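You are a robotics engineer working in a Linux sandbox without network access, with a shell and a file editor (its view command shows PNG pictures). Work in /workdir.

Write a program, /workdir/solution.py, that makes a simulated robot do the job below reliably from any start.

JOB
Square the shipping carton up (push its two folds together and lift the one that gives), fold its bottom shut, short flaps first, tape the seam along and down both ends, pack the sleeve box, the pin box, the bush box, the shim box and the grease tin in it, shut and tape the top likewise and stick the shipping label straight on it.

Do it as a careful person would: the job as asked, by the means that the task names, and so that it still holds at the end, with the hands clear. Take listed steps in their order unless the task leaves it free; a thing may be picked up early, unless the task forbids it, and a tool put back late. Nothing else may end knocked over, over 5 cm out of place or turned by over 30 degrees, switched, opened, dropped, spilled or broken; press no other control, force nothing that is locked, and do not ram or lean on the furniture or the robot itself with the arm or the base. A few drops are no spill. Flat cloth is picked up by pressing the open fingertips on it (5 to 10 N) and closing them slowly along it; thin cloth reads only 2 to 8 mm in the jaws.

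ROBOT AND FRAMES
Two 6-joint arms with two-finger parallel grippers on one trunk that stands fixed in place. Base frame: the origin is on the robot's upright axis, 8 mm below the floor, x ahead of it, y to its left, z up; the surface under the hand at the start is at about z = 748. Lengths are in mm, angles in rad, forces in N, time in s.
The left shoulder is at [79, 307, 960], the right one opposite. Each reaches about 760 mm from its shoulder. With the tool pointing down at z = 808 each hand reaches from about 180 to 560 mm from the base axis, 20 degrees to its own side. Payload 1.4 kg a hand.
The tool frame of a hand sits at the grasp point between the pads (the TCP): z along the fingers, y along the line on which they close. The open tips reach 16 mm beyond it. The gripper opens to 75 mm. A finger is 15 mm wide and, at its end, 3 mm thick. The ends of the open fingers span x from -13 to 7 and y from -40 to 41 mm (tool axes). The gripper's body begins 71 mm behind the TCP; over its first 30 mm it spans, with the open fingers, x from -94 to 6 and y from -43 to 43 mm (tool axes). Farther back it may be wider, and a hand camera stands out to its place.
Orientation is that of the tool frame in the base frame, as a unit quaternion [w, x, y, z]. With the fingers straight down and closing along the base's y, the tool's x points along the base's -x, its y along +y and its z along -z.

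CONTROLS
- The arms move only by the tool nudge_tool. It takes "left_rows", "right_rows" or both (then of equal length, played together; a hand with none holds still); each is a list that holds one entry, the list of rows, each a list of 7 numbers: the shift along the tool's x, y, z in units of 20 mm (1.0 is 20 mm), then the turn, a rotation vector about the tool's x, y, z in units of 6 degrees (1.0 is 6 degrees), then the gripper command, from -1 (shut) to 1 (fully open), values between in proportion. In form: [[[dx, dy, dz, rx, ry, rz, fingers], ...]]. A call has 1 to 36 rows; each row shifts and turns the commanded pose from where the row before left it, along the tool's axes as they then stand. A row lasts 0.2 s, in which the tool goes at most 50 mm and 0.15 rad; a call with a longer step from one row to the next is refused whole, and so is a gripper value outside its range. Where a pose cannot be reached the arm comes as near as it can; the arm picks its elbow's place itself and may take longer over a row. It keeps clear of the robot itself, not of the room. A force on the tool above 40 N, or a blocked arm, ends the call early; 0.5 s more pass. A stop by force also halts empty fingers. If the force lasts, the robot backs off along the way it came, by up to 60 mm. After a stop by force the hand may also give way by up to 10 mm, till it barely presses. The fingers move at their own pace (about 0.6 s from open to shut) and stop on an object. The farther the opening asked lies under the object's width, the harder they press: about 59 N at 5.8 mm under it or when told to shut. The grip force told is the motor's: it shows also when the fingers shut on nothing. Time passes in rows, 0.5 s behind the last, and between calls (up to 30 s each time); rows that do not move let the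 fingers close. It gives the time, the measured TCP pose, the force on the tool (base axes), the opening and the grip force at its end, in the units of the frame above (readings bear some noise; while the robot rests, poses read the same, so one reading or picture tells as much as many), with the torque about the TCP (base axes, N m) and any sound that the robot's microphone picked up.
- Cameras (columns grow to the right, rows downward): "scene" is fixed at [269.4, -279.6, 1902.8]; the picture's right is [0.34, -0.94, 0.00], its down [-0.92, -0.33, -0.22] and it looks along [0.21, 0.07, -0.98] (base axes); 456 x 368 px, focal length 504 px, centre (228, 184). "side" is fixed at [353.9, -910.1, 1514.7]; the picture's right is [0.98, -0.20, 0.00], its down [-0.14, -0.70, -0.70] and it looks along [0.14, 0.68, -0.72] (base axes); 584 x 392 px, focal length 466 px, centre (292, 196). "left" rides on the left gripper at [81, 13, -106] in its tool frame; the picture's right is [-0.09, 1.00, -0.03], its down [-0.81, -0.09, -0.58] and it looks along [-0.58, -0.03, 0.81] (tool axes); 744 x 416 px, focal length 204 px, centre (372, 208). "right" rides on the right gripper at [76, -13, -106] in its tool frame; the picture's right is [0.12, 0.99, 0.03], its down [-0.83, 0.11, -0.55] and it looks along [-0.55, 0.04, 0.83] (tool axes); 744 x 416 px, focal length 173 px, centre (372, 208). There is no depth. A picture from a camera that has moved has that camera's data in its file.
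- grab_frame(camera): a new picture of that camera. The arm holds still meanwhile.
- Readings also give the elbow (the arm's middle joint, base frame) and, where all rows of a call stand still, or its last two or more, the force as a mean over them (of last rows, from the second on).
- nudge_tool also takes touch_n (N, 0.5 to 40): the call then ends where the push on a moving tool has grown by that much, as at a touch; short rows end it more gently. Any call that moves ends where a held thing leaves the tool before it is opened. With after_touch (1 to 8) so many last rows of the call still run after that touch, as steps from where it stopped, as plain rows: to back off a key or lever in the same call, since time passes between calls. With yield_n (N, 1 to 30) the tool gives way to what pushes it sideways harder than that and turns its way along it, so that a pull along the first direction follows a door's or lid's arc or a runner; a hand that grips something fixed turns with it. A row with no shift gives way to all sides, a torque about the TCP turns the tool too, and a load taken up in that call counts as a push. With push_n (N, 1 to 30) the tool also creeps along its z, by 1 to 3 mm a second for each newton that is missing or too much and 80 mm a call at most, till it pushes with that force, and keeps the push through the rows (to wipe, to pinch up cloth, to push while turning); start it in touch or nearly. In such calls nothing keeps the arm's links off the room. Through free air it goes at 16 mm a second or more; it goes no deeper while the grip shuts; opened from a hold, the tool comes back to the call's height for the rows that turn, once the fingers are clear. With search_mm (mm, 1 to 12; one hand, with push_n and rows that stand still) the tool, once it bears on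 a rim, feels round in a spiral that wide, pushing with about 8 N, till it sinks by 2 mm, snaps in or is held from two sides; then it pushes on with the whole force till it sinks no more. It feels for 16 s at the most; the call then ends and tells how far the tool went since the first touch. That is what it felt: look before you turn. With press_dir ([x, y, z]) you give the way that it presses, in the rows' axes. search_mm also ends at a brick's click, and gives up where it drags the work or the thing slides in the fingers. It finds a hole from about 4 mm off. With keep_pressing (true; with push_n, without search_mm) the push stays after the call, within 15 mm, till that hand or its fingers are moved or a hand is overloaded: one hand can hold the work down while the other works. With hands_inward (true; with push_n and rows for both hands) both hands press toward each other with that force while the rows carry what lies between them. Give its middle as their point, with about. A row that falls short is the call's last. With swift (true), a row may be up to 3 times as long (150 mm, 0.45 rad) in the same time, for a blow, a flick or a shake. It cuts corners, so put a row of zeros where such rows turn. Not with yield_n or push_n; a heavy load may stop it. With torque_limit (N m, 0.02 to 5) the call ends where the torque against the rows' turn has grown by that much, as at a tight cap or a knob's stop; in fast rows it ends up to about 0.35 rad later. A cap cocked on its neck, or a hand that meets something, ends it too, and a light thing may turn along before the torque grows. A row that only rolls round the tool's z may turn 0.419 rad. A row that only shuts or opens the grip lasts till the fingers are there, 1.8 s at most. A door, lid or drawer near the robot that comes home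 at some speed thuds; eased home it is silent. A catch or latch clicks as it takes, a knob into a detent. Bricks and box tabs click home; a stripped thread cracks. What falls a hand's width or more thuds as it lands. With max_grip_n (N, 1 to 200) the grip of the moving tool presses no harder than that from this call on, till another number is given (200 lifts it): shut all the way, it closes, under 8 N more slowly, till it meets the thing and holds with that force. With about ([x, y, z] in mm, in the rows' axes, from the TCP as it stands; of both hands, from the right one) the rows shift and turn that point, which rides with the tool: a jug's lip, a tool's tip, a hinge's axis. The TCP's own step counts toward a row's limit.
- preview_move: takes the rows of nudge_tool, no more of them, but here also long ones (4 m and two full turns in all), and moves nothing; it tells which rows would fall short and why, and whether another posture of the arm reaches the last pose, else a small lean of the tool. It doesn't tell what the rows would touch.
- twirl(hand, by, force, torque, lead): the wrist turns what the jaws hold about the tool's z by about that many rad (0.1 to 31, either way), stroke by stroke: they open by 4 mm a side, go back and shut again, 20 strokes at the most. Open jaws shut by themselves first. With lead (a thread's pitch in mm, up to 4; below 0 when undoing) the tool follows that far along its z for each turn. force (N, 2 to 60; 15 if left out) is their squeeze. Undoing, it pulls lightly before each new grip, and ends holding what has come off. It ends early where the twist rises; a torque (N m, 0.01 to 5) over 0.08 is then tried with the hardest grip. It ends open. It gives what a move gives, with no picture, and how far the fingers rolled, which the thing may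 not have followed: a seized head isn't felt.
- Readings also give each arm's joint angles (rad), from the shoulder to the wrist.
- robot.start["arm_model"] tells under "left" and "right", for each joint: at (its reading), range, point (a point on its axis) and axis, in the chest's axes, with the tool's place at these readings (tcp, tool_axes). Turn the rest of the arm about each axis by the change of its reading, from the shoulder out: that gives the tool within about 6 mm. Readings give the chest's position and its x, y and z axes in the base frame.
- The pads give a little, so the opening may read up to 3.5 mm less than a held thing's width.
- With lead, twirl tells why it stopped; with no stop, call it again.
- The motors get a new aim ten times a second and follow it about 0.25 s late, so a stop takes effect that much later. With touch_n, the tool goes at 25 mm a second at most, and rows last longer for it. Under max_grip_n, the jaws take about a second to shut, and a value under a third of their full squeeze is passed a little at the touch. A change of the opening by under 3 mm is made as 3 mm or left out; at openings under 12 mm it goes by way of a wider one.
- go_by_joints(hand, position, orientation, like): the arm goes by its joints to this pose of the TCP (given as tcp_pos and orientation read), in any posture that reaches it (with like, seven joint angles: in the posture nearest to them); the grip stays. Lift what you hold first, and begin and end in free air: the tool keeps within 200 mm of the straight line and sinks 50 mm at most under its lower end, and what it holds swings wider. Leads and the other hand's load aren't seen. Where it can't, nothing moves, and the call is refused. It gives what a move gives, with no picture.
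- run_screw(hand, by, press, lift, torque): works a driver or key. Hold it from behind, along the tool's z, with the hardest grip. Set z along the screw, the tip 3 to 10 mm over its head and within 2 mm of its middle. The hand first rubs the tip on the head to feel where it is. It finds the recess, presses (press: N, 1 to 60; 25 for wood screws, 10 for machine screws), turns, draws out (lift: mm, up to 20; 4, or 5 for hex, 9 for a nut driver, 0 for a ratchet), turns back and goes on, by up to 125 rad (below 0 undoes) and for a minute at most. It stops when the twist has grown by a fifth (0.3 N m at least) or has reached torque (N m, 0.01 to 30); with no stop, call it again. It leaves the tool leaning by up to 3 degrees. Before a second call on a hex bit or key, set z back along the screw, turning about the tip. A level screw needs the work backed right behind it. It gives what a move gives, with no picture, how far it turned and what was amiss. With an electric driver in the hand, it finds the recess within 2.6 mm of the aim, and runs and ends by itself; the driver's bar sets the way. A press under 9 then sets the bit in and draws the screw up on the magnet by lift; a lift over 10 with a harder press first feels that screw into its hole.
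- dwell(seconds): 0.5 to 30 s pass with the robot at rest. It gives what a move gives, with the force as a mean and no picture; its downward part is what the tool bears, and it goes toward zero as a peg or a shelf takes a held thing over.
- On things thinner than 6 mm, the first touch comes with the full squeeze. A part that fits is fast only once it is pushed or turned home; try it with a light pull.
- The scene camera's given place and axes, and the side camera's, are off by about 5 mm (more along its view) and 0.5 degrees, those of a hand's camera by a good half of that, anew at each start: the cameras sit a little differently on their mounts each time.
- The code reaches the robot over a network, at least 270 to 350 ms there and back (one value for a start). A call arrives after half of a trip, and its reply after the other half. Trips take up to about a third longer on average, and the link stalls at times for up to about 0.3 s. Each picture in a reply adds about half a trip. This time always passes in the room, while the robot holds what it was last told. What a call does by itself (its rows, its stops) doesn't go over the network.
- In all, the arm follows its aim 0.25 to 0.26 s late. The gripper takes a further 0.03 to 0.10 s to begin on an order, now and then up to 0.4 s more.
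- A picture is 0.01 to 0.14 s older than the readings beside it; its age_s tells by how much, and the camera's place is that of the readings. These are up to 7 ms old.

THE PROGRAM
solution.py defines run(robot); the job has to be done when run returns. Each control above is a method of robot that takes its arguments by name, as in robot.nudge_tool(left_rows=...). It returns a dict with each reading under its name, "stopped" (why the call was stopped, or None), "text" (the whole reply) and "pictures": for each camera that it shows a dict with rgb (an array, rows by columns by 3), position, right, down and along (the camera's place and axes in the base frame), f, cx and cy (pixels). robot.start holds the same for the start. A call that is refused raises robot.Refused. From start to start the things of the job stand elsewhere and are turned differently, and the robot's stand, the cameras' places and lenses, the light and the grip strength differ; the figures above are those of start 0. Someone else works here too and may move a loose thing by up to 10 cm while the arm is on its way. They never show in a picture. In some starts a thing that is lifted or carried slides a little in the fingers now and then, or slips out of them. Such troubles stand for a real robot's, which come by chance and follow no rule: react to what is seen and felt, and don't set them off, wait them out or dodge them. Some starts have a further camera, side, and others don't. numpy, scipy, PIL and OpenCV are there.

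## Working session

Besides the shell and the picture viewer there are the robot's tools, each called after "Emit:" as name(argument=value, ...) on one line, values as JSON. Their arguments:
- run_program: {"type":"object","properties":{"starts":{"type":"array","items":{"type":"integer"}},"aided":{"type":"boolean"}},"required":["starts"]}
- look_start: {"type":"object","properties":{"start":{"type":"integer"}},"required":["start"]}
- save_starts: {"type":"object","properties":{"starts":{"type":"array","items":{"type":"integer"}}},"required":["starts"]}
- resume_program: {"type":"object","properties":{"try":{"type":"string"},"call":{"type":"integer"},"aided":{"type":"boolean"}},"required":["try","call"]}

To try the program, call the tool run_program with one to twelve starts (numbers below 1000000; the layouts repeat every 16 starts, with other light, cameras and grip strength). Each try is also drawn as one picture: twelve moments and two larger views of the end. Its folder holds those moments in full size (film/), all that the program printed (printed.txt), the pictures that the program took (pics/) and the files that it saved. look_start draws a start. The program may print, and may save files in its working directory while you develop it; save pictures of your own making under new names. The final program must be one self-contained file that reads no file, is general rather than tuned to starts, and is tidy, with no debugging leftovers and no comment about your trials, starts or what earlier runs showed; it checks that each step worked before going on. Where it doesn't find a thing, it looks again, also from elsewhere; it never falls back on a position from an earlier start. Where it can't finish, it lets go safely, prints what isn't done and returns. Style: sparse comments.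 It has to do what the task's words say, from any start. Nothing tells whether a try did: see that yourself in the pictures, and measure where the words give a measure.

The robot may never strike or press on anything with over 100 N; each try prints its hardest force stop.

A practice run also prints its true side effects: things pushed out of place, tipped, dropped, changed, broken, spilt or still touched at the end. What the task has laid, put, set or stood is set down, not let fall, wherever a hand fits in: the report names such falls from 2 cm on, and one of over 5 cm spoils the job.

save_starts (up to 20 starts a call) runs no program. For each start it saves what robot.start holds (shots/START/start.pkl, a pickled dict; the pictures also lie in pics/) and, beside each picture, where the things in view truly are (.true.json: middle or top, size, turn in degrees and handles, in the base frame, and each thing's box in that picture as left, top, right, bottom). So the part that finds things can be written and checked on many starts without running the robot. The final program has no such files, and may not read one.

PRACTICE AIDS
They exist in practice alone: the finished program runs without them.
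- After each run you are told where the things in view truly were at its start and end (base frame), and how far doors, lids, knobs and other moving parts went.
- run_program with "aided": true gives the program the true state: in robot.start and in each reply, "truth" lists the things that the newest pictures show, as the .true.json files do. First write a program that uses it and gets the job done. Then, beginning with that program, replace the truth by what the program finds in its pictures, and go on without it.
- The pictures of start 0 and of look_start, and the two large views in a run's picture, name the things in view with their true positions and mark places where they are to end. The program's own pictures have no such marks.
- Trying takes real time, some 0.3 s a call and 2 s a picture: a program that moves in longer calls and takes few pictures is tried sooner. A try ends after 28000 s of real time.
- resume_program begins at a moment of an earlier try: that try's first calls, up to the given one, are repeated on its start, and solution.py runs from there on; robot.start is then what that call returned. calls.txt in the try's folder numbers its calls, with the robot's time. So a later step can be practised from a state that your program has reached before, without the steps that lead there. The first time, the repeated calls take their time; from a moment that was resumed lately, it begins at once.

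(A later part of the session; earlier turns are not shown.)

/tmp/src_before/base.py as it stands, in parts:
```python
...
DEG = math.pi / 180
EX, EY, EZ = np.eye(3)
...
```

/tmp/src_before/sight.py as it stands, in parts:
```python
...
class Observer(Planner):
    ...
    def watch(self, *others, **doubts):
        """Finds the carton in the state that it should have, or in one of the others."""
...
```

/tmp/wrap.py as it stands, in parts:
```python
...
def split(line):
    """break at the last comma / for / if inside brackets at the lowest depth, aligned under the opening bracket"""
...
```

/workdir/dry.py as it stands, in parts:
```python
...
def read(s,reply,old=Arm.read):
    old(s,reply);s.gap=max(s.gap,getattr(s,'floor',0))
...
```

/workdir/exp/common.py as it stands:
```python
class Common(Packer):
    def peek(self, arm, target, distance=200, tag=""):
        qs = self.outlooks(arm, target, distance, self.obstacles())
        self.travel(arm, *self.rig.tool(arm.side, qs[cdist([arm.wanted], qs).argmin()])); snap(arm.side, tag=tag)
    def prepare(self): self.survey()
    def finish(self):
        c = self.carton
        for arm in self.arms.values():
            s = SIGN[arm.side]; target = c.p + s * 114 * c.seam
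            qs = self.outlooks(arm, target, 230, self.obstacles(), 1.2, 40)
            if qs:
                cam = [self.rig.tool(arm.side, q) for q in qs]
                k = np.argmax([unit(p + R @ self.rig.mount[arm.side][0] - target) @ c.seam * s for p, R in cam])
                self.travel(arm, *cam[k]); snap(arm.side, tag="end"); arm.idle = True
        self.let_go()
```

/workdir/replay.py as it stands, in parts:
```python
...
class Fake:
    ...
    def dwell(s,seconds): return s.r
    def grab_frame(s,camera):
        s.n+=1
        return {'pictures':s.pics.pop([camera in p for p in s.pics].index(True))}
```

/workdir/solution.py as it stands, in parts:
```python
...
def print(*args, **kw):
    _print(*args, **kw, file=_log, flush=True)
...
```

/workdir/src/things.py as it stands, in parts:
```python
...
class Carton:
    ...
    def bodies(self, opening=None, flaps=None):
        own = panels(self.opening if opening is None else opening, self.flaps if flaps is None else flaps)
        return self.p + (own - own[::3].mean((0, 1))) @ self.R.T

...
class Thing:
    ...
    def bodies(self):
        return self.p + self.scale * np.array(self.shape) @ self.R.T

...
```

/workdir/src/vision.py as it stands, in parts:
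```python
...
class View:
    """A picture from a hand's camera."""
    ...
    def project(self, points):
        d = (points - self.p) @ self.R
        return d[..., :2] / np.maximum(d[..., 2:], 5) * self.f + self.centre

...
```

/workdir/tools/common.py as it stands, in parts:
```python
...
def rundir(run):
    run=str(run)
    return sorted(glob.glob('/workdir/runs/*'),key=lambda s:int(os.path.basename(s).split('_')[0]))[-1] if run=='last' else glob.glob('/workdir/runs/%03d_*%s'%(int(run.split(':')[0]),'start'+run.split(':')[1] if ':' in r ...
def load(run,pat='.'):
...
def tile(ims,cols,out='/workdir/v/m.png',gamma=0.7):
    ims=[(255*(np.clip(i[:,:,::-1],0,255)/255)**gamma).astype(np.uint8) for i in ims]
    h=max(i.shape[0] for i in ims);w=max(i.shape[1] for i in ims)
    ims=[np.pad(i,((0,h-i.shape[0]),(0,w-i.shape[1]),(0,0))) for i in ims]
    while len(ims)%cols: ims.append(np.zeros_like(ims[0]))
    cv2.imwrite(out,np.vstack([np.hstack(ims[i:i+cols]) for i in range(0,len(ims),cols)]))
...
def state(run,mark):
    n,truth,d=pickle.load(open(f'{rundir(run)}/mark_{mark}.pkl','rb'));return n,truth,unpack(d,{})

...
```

```bash
cd /workdir && grep -E 'MISSED|FAIL|SHORT|STOP|ASTRAY|SLIPPED|^label|again|raised|^step' runs/107_start*/log.txt | sed 's/runs.107_start//; s/.log.txt//' | cut -c1-100; cat >> tools/common.py <<'E'

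def finalview(a,n,rig,gap=0):
    f=glob.glob(f'{rundir(a)}/pics/{n}_*.png')[0];pic=json.load(open(f[:-3]+'json'));pic['rgb']=cv2.imread(f)[:,:,::-1]
    return View(rig,f[:-4].split('_')[-1],pic,gap)
E
cat > /tmp/t8.py <<'E'
exec(open('/workdir/tools/common.py').read())
S=state('107:210','pack')[2];J=object.__new__(Packer);vars(J).update(vars(S));ang=lambda *a:''
J.look_at=lambda *a:V
V=[finalview('105:210',n,J.rig,50) for n in (567,570)];J.watch(flaps=[[0],[.15]]);c0=copy.deepcopy(J.carton)
ims=[]
for ns in ((592,594),(645,647),(692,694),(709,711),(757,759)):
    V=[finalview('105:210',n,J.rig) for n in ns];before=copy.deepcopy(J.carton);J.carton.flaps[1,1::2]=60*DEG;J.watch(before,flaps=[[0],[.15]])
    for v in V:
        o=v.rgb.copy()
        for b in J.carton.bodies()[[5,11]]:
            cv2.polylines(o,[cv2.convexHull(np.rint(v.project(b)).astype(np.int32))],True,(255,255,0),1)
        c=np.clip(np.rint(v.project(J.carton.p+40*EZ)).astype(int),(150,140),(594,276));ims.append(o[c[1]-140:c[1]+140,c[0]-150:c[0]+150])
tile(ims[:6]+ims[8:],4)
E
python3 /tmp/t8.py; grep -A22 '== pack' runs/107_start210/log.txt | cut -c1-130; awk '$1>=528 && $1<=600{printf "%s %d %s; ",$1,$2,substr($4,1,2)}' runs/105_start210/calls.txt
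```

```text
210:step 3.8
210:  raised 29076 0.0 [1.3 0.9 6.1] [-5.5 -3.1 25.7] tilt 1
210:  raised 30126 0.0 [-1.1  2.   4.5] [-4.2 -2.  27.4] tilt 0
210:label 0.75 [  2.4   0.7 -99.9] -0.4
213:step 3.7
213:  raised 28188 0.0 [0.7 3.1 4.8] [-2.9  0.8 29.8] tilt 1
213:MISSED the sleeve box has moved
213:STOP 426 stopped in row 7 (left hand): the held thing left the tool; the commanded pose is now t
213:MISSED the grease tin has slipped out of the fingers
213:  raised 28304 0.0 [ 2.1 -1.6  4.5] [-2.5  1.6 29.8] tilt 1
213:label 0.88 [   4.1    5.3 -101.8] 0.1
watch [ 414.3 -177.2  790.1] [0.3 9.3] -2.1 92.2 [-1.  1.  1. -2.] [0.75, 0.73] 
watch [ 418.7 -195.5  790.1] [  4.4 -18.3] -0.0 91.7 [ 1. 60.  0. 60.] [0.77, 0.75, 0.73] 
watch [ 409.4 -200.3  790.1] [-9.3 -4.8] 1.4 92.3 [ 2. 62.  2. 63.] [0.69, 0.66, 0.65] 
watch [ 391.2 -215.9  790.1] [-18.2 -15.5] 4.1 92.5 [ 1. 60.  1. 60.] [0.7, 0.68, 0.65] 
watch [ 416.3 -187.7  790.1] [25.1 28.1] -13.7 92.2 [ 1. 56.  0. 60.] [0.77, 0.72, 0.73] 
watch [ 402.7 -190.1  790.1] [-13.6  -2.4] 3.5 91.9 [ 3. 61.  1. 60.] [0.71, 0.67, 0.68] 
== pack call 519 t 1175 
fold the flaps [ 0.  14.9 32.  60.  13.  28.7 60. ] 0.9 
  12 [12.3 13.9] [3.8 3.6] ltf=12.8 rtf=14.3 ftf=-0.0 ktf=1.2 in [417, -190, 744, -72] tilt 90
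  26 [20.5 27.4] [4.3 3.5] ltf=19.1 rtf=26.6 ftf=-0.0 ktf=1.2 in [417, -190, 744, -72] tilt 90
  37 [33.8 38.6] [4.6 3.4] ltf=31.3 rtf=36.6 ftf=-0.0 ktf=1.2 in [417, -190, 744, -72] tilt 90
  52 [56.  53.4] [4.2 3.2] ltf=52.0 rtf=50.0 ftf=-0.0 ktf=1.2 in [417, -190, 744, -72] tilt 90
  74 [79.4 73.9] [3.7 3.3] ltf=76.9 rtf=70.1 ftf=-0.0 ktf=1.2 in [417, -190, 744, -72] tilt 90
  98 [106.   99.2] [3.  3.2] ltf=105.3 rtf=97.6 ftf=-0.0 ktf=1.2 in [417, -190, 744, -72] tilt 90
  102 [108. 103.] [2.5 3.1] ltf=107.0 rtf=101.6 ftf=-0.0 ktf=1.2 in [417, -190, 744, -72] tilt 90
watch [ 414.6 -186.2  790.1] [0.6 0.4] 0.2 90.2 [ 1. 60.  0. 60.] [0.83, 0.76, 0.67] w=90.1 in [417, -190, 744, -72] tilt 90
fold the flaps [  6.5  44.   60.7  50.    9.9  50.2 -11. ] 0.92 
hold the short flaps down [-52.    1.9 -13.8  -9.4] 0.37 0.37 0r ball[-65, -34, -81]@[378, -255, 842] | 0.37 1r ball[-65, 34, -81]
bar [ 0.8 -4.2 -8. ] ltf=101.9 rtf=? ftf=-0.0 ktf=1.2 in [417, -190, 744, -72] tilt 90
  12 [14.9] [4.9] ltf=102.7 rtf=? ftf=11.4 ktf=1.2 in [417, -190, 744, -72] tilt 90
  29 [30.3] [4.8] ltf=102.8 rtf=? ftf=27.5 ktf=1.2 in [417, -190, 744, -72] tilt 90
  38 [41.6] [4.5] ltf=102.8 rtf=? ftf=38.3 ktf=1.2 in [417, -190, 744, -72] tilt 90
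away ltf=85.5 rtf=86.0 ftf=38.8 ktf=1.2 in [417, -190, 744, -72] tilt 90
  12 [44.6 13.4] [4.6 5.1] ltf=85.8 rtf=86.2 ftf=40.5 ktf=12.6 in [417, -190, 744, -72] tilt 90
  27 [44.6 27. ] [4.  5.1] ltf=85.8 rtf=86.2 ftf=40.8 ktf=26.5 in [417, -190, 744, -72] tilt 90
  44 [45.1 44.6] [3.9 5. ] ltf=86.5 rtf=86.4 ftf=42.3 ktf=43.8 in [417, -190, 744, -72] tilt 90
  64 [64.  64.5] [3.9 5. ] ltf=88.1 rtf=87.9 ftf=59.1 ktf=64.3 in [417, -190, 744, -72] tilt 90
  87 [79.3 86.9] [4.5 4.9] ltf=89.3 rtf=89.2 ftf=75.1 ktf=82.9 in [417, -190, 744, -72] tilt 90
  90 [84.7 91.6] [5.  4.8] ltf=89.5 rtf=89.5 ftf=80.0 ktf=87.5 in [417, -190, 744, -72] tilt 90
528 1199 nu; 529 1201 nu; 530 1202 nu; 531 1204 nu; 532 1206 nu; 533 1208 nu; 534 1213 dw; 535 1217 nu; 536 1222 nu; 537 1224 nu; 538 1225 gr; 539 1229 nu; 540 1230 gr; 541 1241 nu; 542 1246 nu; 543 1252 nu; 544 1253 nu; 545 1255 nu; 546 1257 nu; 547 1263 nu; 548 1264 nu; 549 1265 nu; 550 1267 nu; 551 1268 nu; 552 1269 nu; 553 1270 nu; 554 1272 nu; 555 1274 nu; 556 1276 nu; 557 1278 nu; 558 1280 nu; 559 1282 nu; 560 1283 nu; 561 1285 nu; 562 1287 nu; 563 1289 nu; 564 1291 nu; 565 1293 nu; 566 1295 nu; 567 1297 nu; 568 1302 nu; 569 1303 nu; 570 1304 nu; 571 1306 nu; 572 1307 nu; 573 1309 nu; 574 1311 nu; 575 1313 nu; 576 1315 nu; 577 1317 nu; 578 1318 nu; 579 1320 nu; 580 1322 nu; 581 1324 nu; 582 1326 nu; 583 1328 nu; 584 1330 nu; 585 1332 nu; 586 1336 dw; 587 1342 nu; 588 1345 nu; 589 1345 gr; 590 1350 nu; 591 1350 gr; 592 1361 nu; 593 1368 nu; 594 1369 nu; 595 1372 nu; 596 1377 nu; 597 1378 nu; 598 1380 nu; 599 1381 nu; 600 1382 nu; 
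```

View /workdir/v/m.png

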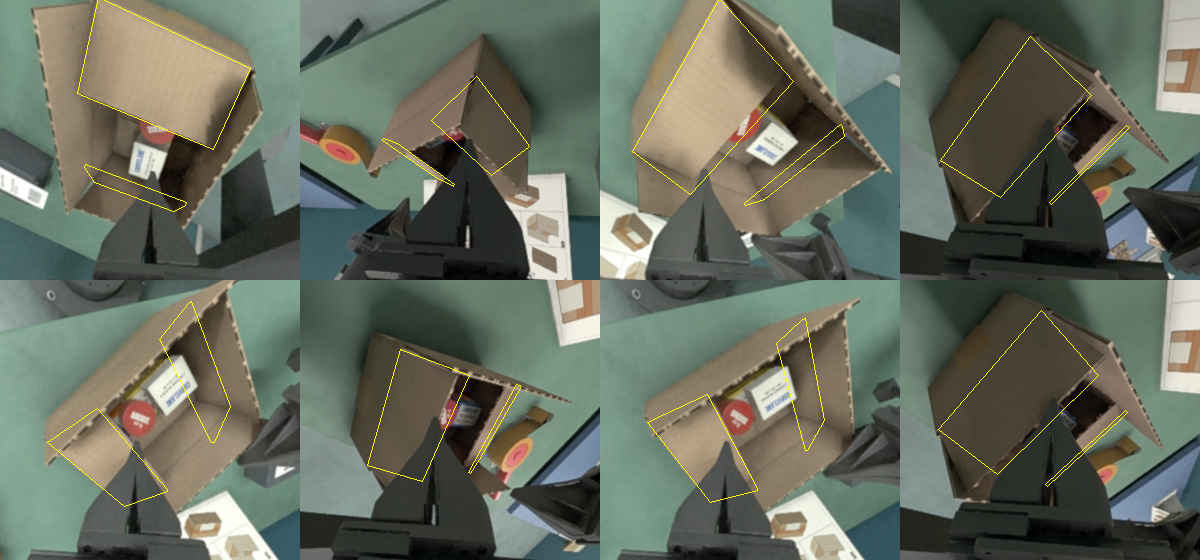

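```bash
cd /workdir; awk '$1>=510 && $1<=534{printf "%s %.1f %s; ",$1,$2,substr($4,1,2)}' runs/105_start210/calls.txt; cat > exp/probe.py <<'E'
def run(robot):
    for camera in ("left", "right", "scene"):
        robot.grab_frame(camera=camera)
    r = robot.dwell(seconds=0.5)
    print({k: r[k] for k in ("left_joint angles", "right_joint angles", "left_ft_force", "right_ft_force")})
    print([(t["name"][16:], t.get("now")) for t in r["truth"] if "top flap" in t["name"]])
E
cp exp/probe.py solution.py
```

```text
510 1162.5 nu; 511 1164.7 nu; 512 1165.0 gr; 513 1167.8 nu; 514 1168.2 gr; 515 1171.4 nu; 516 1175.3 nu; 517 1175.7 gr; 518 1180.8 nu; 519 1185.5 nu; 520 1186.8 nu; 521 1188.2 nu; 522 1189.5 nu; 523 1190.7 nu; 524 1192.0 nu; 525 1193.4 nu; 526 1195.3 nu; 527 1197.2 nu; 528 1199.1 nu; 529 1201.0 nu; 530 1202.9 nu; 531 1204.7 nu; 532 1206.6 nu; 533 1208.4 nu; 534 1213.4 dw; 
```

Emit:
resume_program(try="105_start210", call=533, aided=true)

```text
start 210: the program ran to its end; ended at 1212 s after 4 calls; force stops 0; side effects: order carton left is still touched; order carton left top is still touched; order carton right top is still touched; picture: runs/108_start210/film.png
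truly, at the start (base frame, mm): shipping carton middle [452.0, -118.0, 738.0], turned -111.0 degrees; sleeve box middle [364.0, 115.0, 750.0], turned -141.0 degrees; shipping carton inside top [413.0, -103.0, 815.0], turned -111.0 degrees; pin box middle [502.0, 46.0, 750.0], turned 117.0 degrees; bush box middle [391.0, 256.0, 752.0], turned -5.0 degrees; shim box middle [544.0, 218.0, 749.0], turned 162.0 degrees; grease tin middle [460.0, 213.0, 752.0], turned -175.0 degrees; shipping label middle [599.0, 92.0, 811.0], turned -94.0 degrees; shipping carton back bottom flap middle [317.0, -226.0, 747.0], turned to 0.0 degrees (shut 90.0, open 0.0); shipping carton front bottom flap middle [372.0, -87.0, 738.0], turned to 0.0 degrees (shut 90.0, open 0.0); shipping carton left bottom flap middle [388.0, -55.0, 744.0], turned to 0.0 degrees (shut 90.0, open 0.0); shipping carton right bottom flap middle [308.0, -260.0, 740.0], turned to -0.0 degrees (shut 90.0, open 0.0); shipping carton back wall middle [397.0, -258.0, 747.0], turned to 178.0 degrees (shut 90.0, open 0.0); shipping carton left wall middle [465.0, -85.0, 744.0], turned to 2.0 degrees (shut 90.0, open 0.0); shipping carton right wall middle [384.0, -291.0, 740.0], turned to 2.0 degrees (shut 90.0, open 0.0); shipping carton back top flap middle [478.0, -289.0, 747.0], turned to 0.0 degrees (shut 90.0, open 0.0)
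truly, at the end (base frame, mm): shipping carton middle [493.0, -166.0, 786.0], turned -74.0 degrees; sleeve box middle [406.0, -141.0, 757.0], turned -74.0 degrees; shipping carton inside top [419.0, -187.0, 744.0], turned -74.0 degrees; pin box middle [431.0, -229.0, 757.0], turned -73.0 degrees; bush box middle [402.0, -125.0, 786.0], turned -74.0 degrees; shim box middle [436.0, -246.0, 783.0], turned -74.0 degrees; grease tin middle [419.0, -191.0, 786.0], turned 43.0 degrees; shipping label middle [599.0, 92.0, 811.0], turned -94.0 degrees; shipping carton right top flap middle [440.0, -256.0, 820.0], turned to 105.6 degrees (shut 90.0, open 0.0); shipping carton left top flap middle [392.0, -93.0, 864.0], turned to 26.9 degrees (shut 90.0, open 0.0); shipping carton left wall middle [388.0, -76.0, 786.0], turned to 92.2 degrees (shut 90.0, open 0.0); shipping carton right wall middle [448.0, -292.0, 786.0], turned to 92.2 degrees (shut 90.0, open 0.0); shipping carton right bottom flap middle [440.0, -254.0, 742.0], turned to 89.7 degrees (shut 90.0, open 0.0); shipping carton back top flap middle [345.0, -202.0, 872.0], turned to 1.3 degrees (shut 90.0, open 0.0); shipping carton front top flap middle [494.0, -166.0, 872.0], turned to -0.5 degrees (shut 90.0, open 0.0); shipping carton back wall middle [344.0, -202.0, 786.0], turned to 87.8 degrees (shut 90.0, open 0.0)
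truly, parts that move: shipping carton back bottom flap turns from 90 (shut) to 0 (open) degrees: 0 at the start, -1.6 to 90.4 on the way, 90.1 at the end; shipping carton front bottom flap turns from 90 (shut) to 0 (open) degrees: 0 at the start, 0 to 90.3 on the way, 90.1 at the end; shipping carton left bottom flap turns from 90 (shut) to 0 (open) degrees: 0 at the start, 0 to 151.3 on the way, 89.7 at the end; shipping carton right bottom flap turns from 90 (shut) to 0 (open) degrees: -0 at the start, -0 to 151.6 on the way, 89.7 at the end; shipping carton back wall turns from 90 (shut) to 0 (open) degrees: 178 at the start, 45 to 178 on the way, 87.8 at the end; shipping carton left wall turns from 90 (shut) to 0 (open) degrees: 2 at the start, 2 to 92.4 on the way, 92.2 at the end; shipping carton right wall turns from 90 (shut) to 0 (open) degrees: 2 at the start, 2 to 135 on the way, 92.2 at the end; shipping carton back top flap turns from 90 (shut) to 0 (open) degrees: 0 at the start, 0 to 1.6 on the way, 1.3 at the end
{'left_joint angles': [0.873, 0.684, 0.0, 1.477, 0.534, 1.555, -0.178], 'right_joint angles': [0.017, 0.468, 0.0, 1.838, 0.744, 1.052, -1.332], 'left_ft_force': [-3.9, 9.2, 22.4], 'right_ft_force': [0.5, -1.4, 4.9]}
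[('right top flap', 105.5), ('left top flap', 26.9), ('back top flap', 1.3), ('front top flap', -0.5)]
```

```bash
cd /workdir && ls runs/108_start210 runs/108_start210/pics && wc -l src/*.py
```

```text
runs/108_start210:
calls.txt
film
film.png
pics
printed.txt
solution.py

runs/108_start210/pics:
589_left.json
589_left.png
590_right.json
590_right.png
591_scene.json
591_scene.png
   134 src/base.py
   117 src/dbg.py
   249 src/handle.py
   730 src/job.py
    14 src/main.py
   216 src/motion.py
   241 src/plan.py
   165 src/sight.py
   288 src/things.py
   274 src/vision.py
  2428 total
```

```bash
cd /workdir && grep -n "^def \|^class " src/job.py src/sight.py src/handle.py
```

```text
src/job.py:1:def roller_at(point, pull, lean, hold):
src/job.py:8:def roller_edge(hold):
src/job.py:12:def attempts(done, complaint, count=4):
src/job.py:26:class Packer(Handler):
src/sight.py:4:class Observer(Planner):
src/handle.py:1:def persistent(step):
src/handle.py:15:def cubes(balls):
src/handle.py:19:class Handler(Observer):
```

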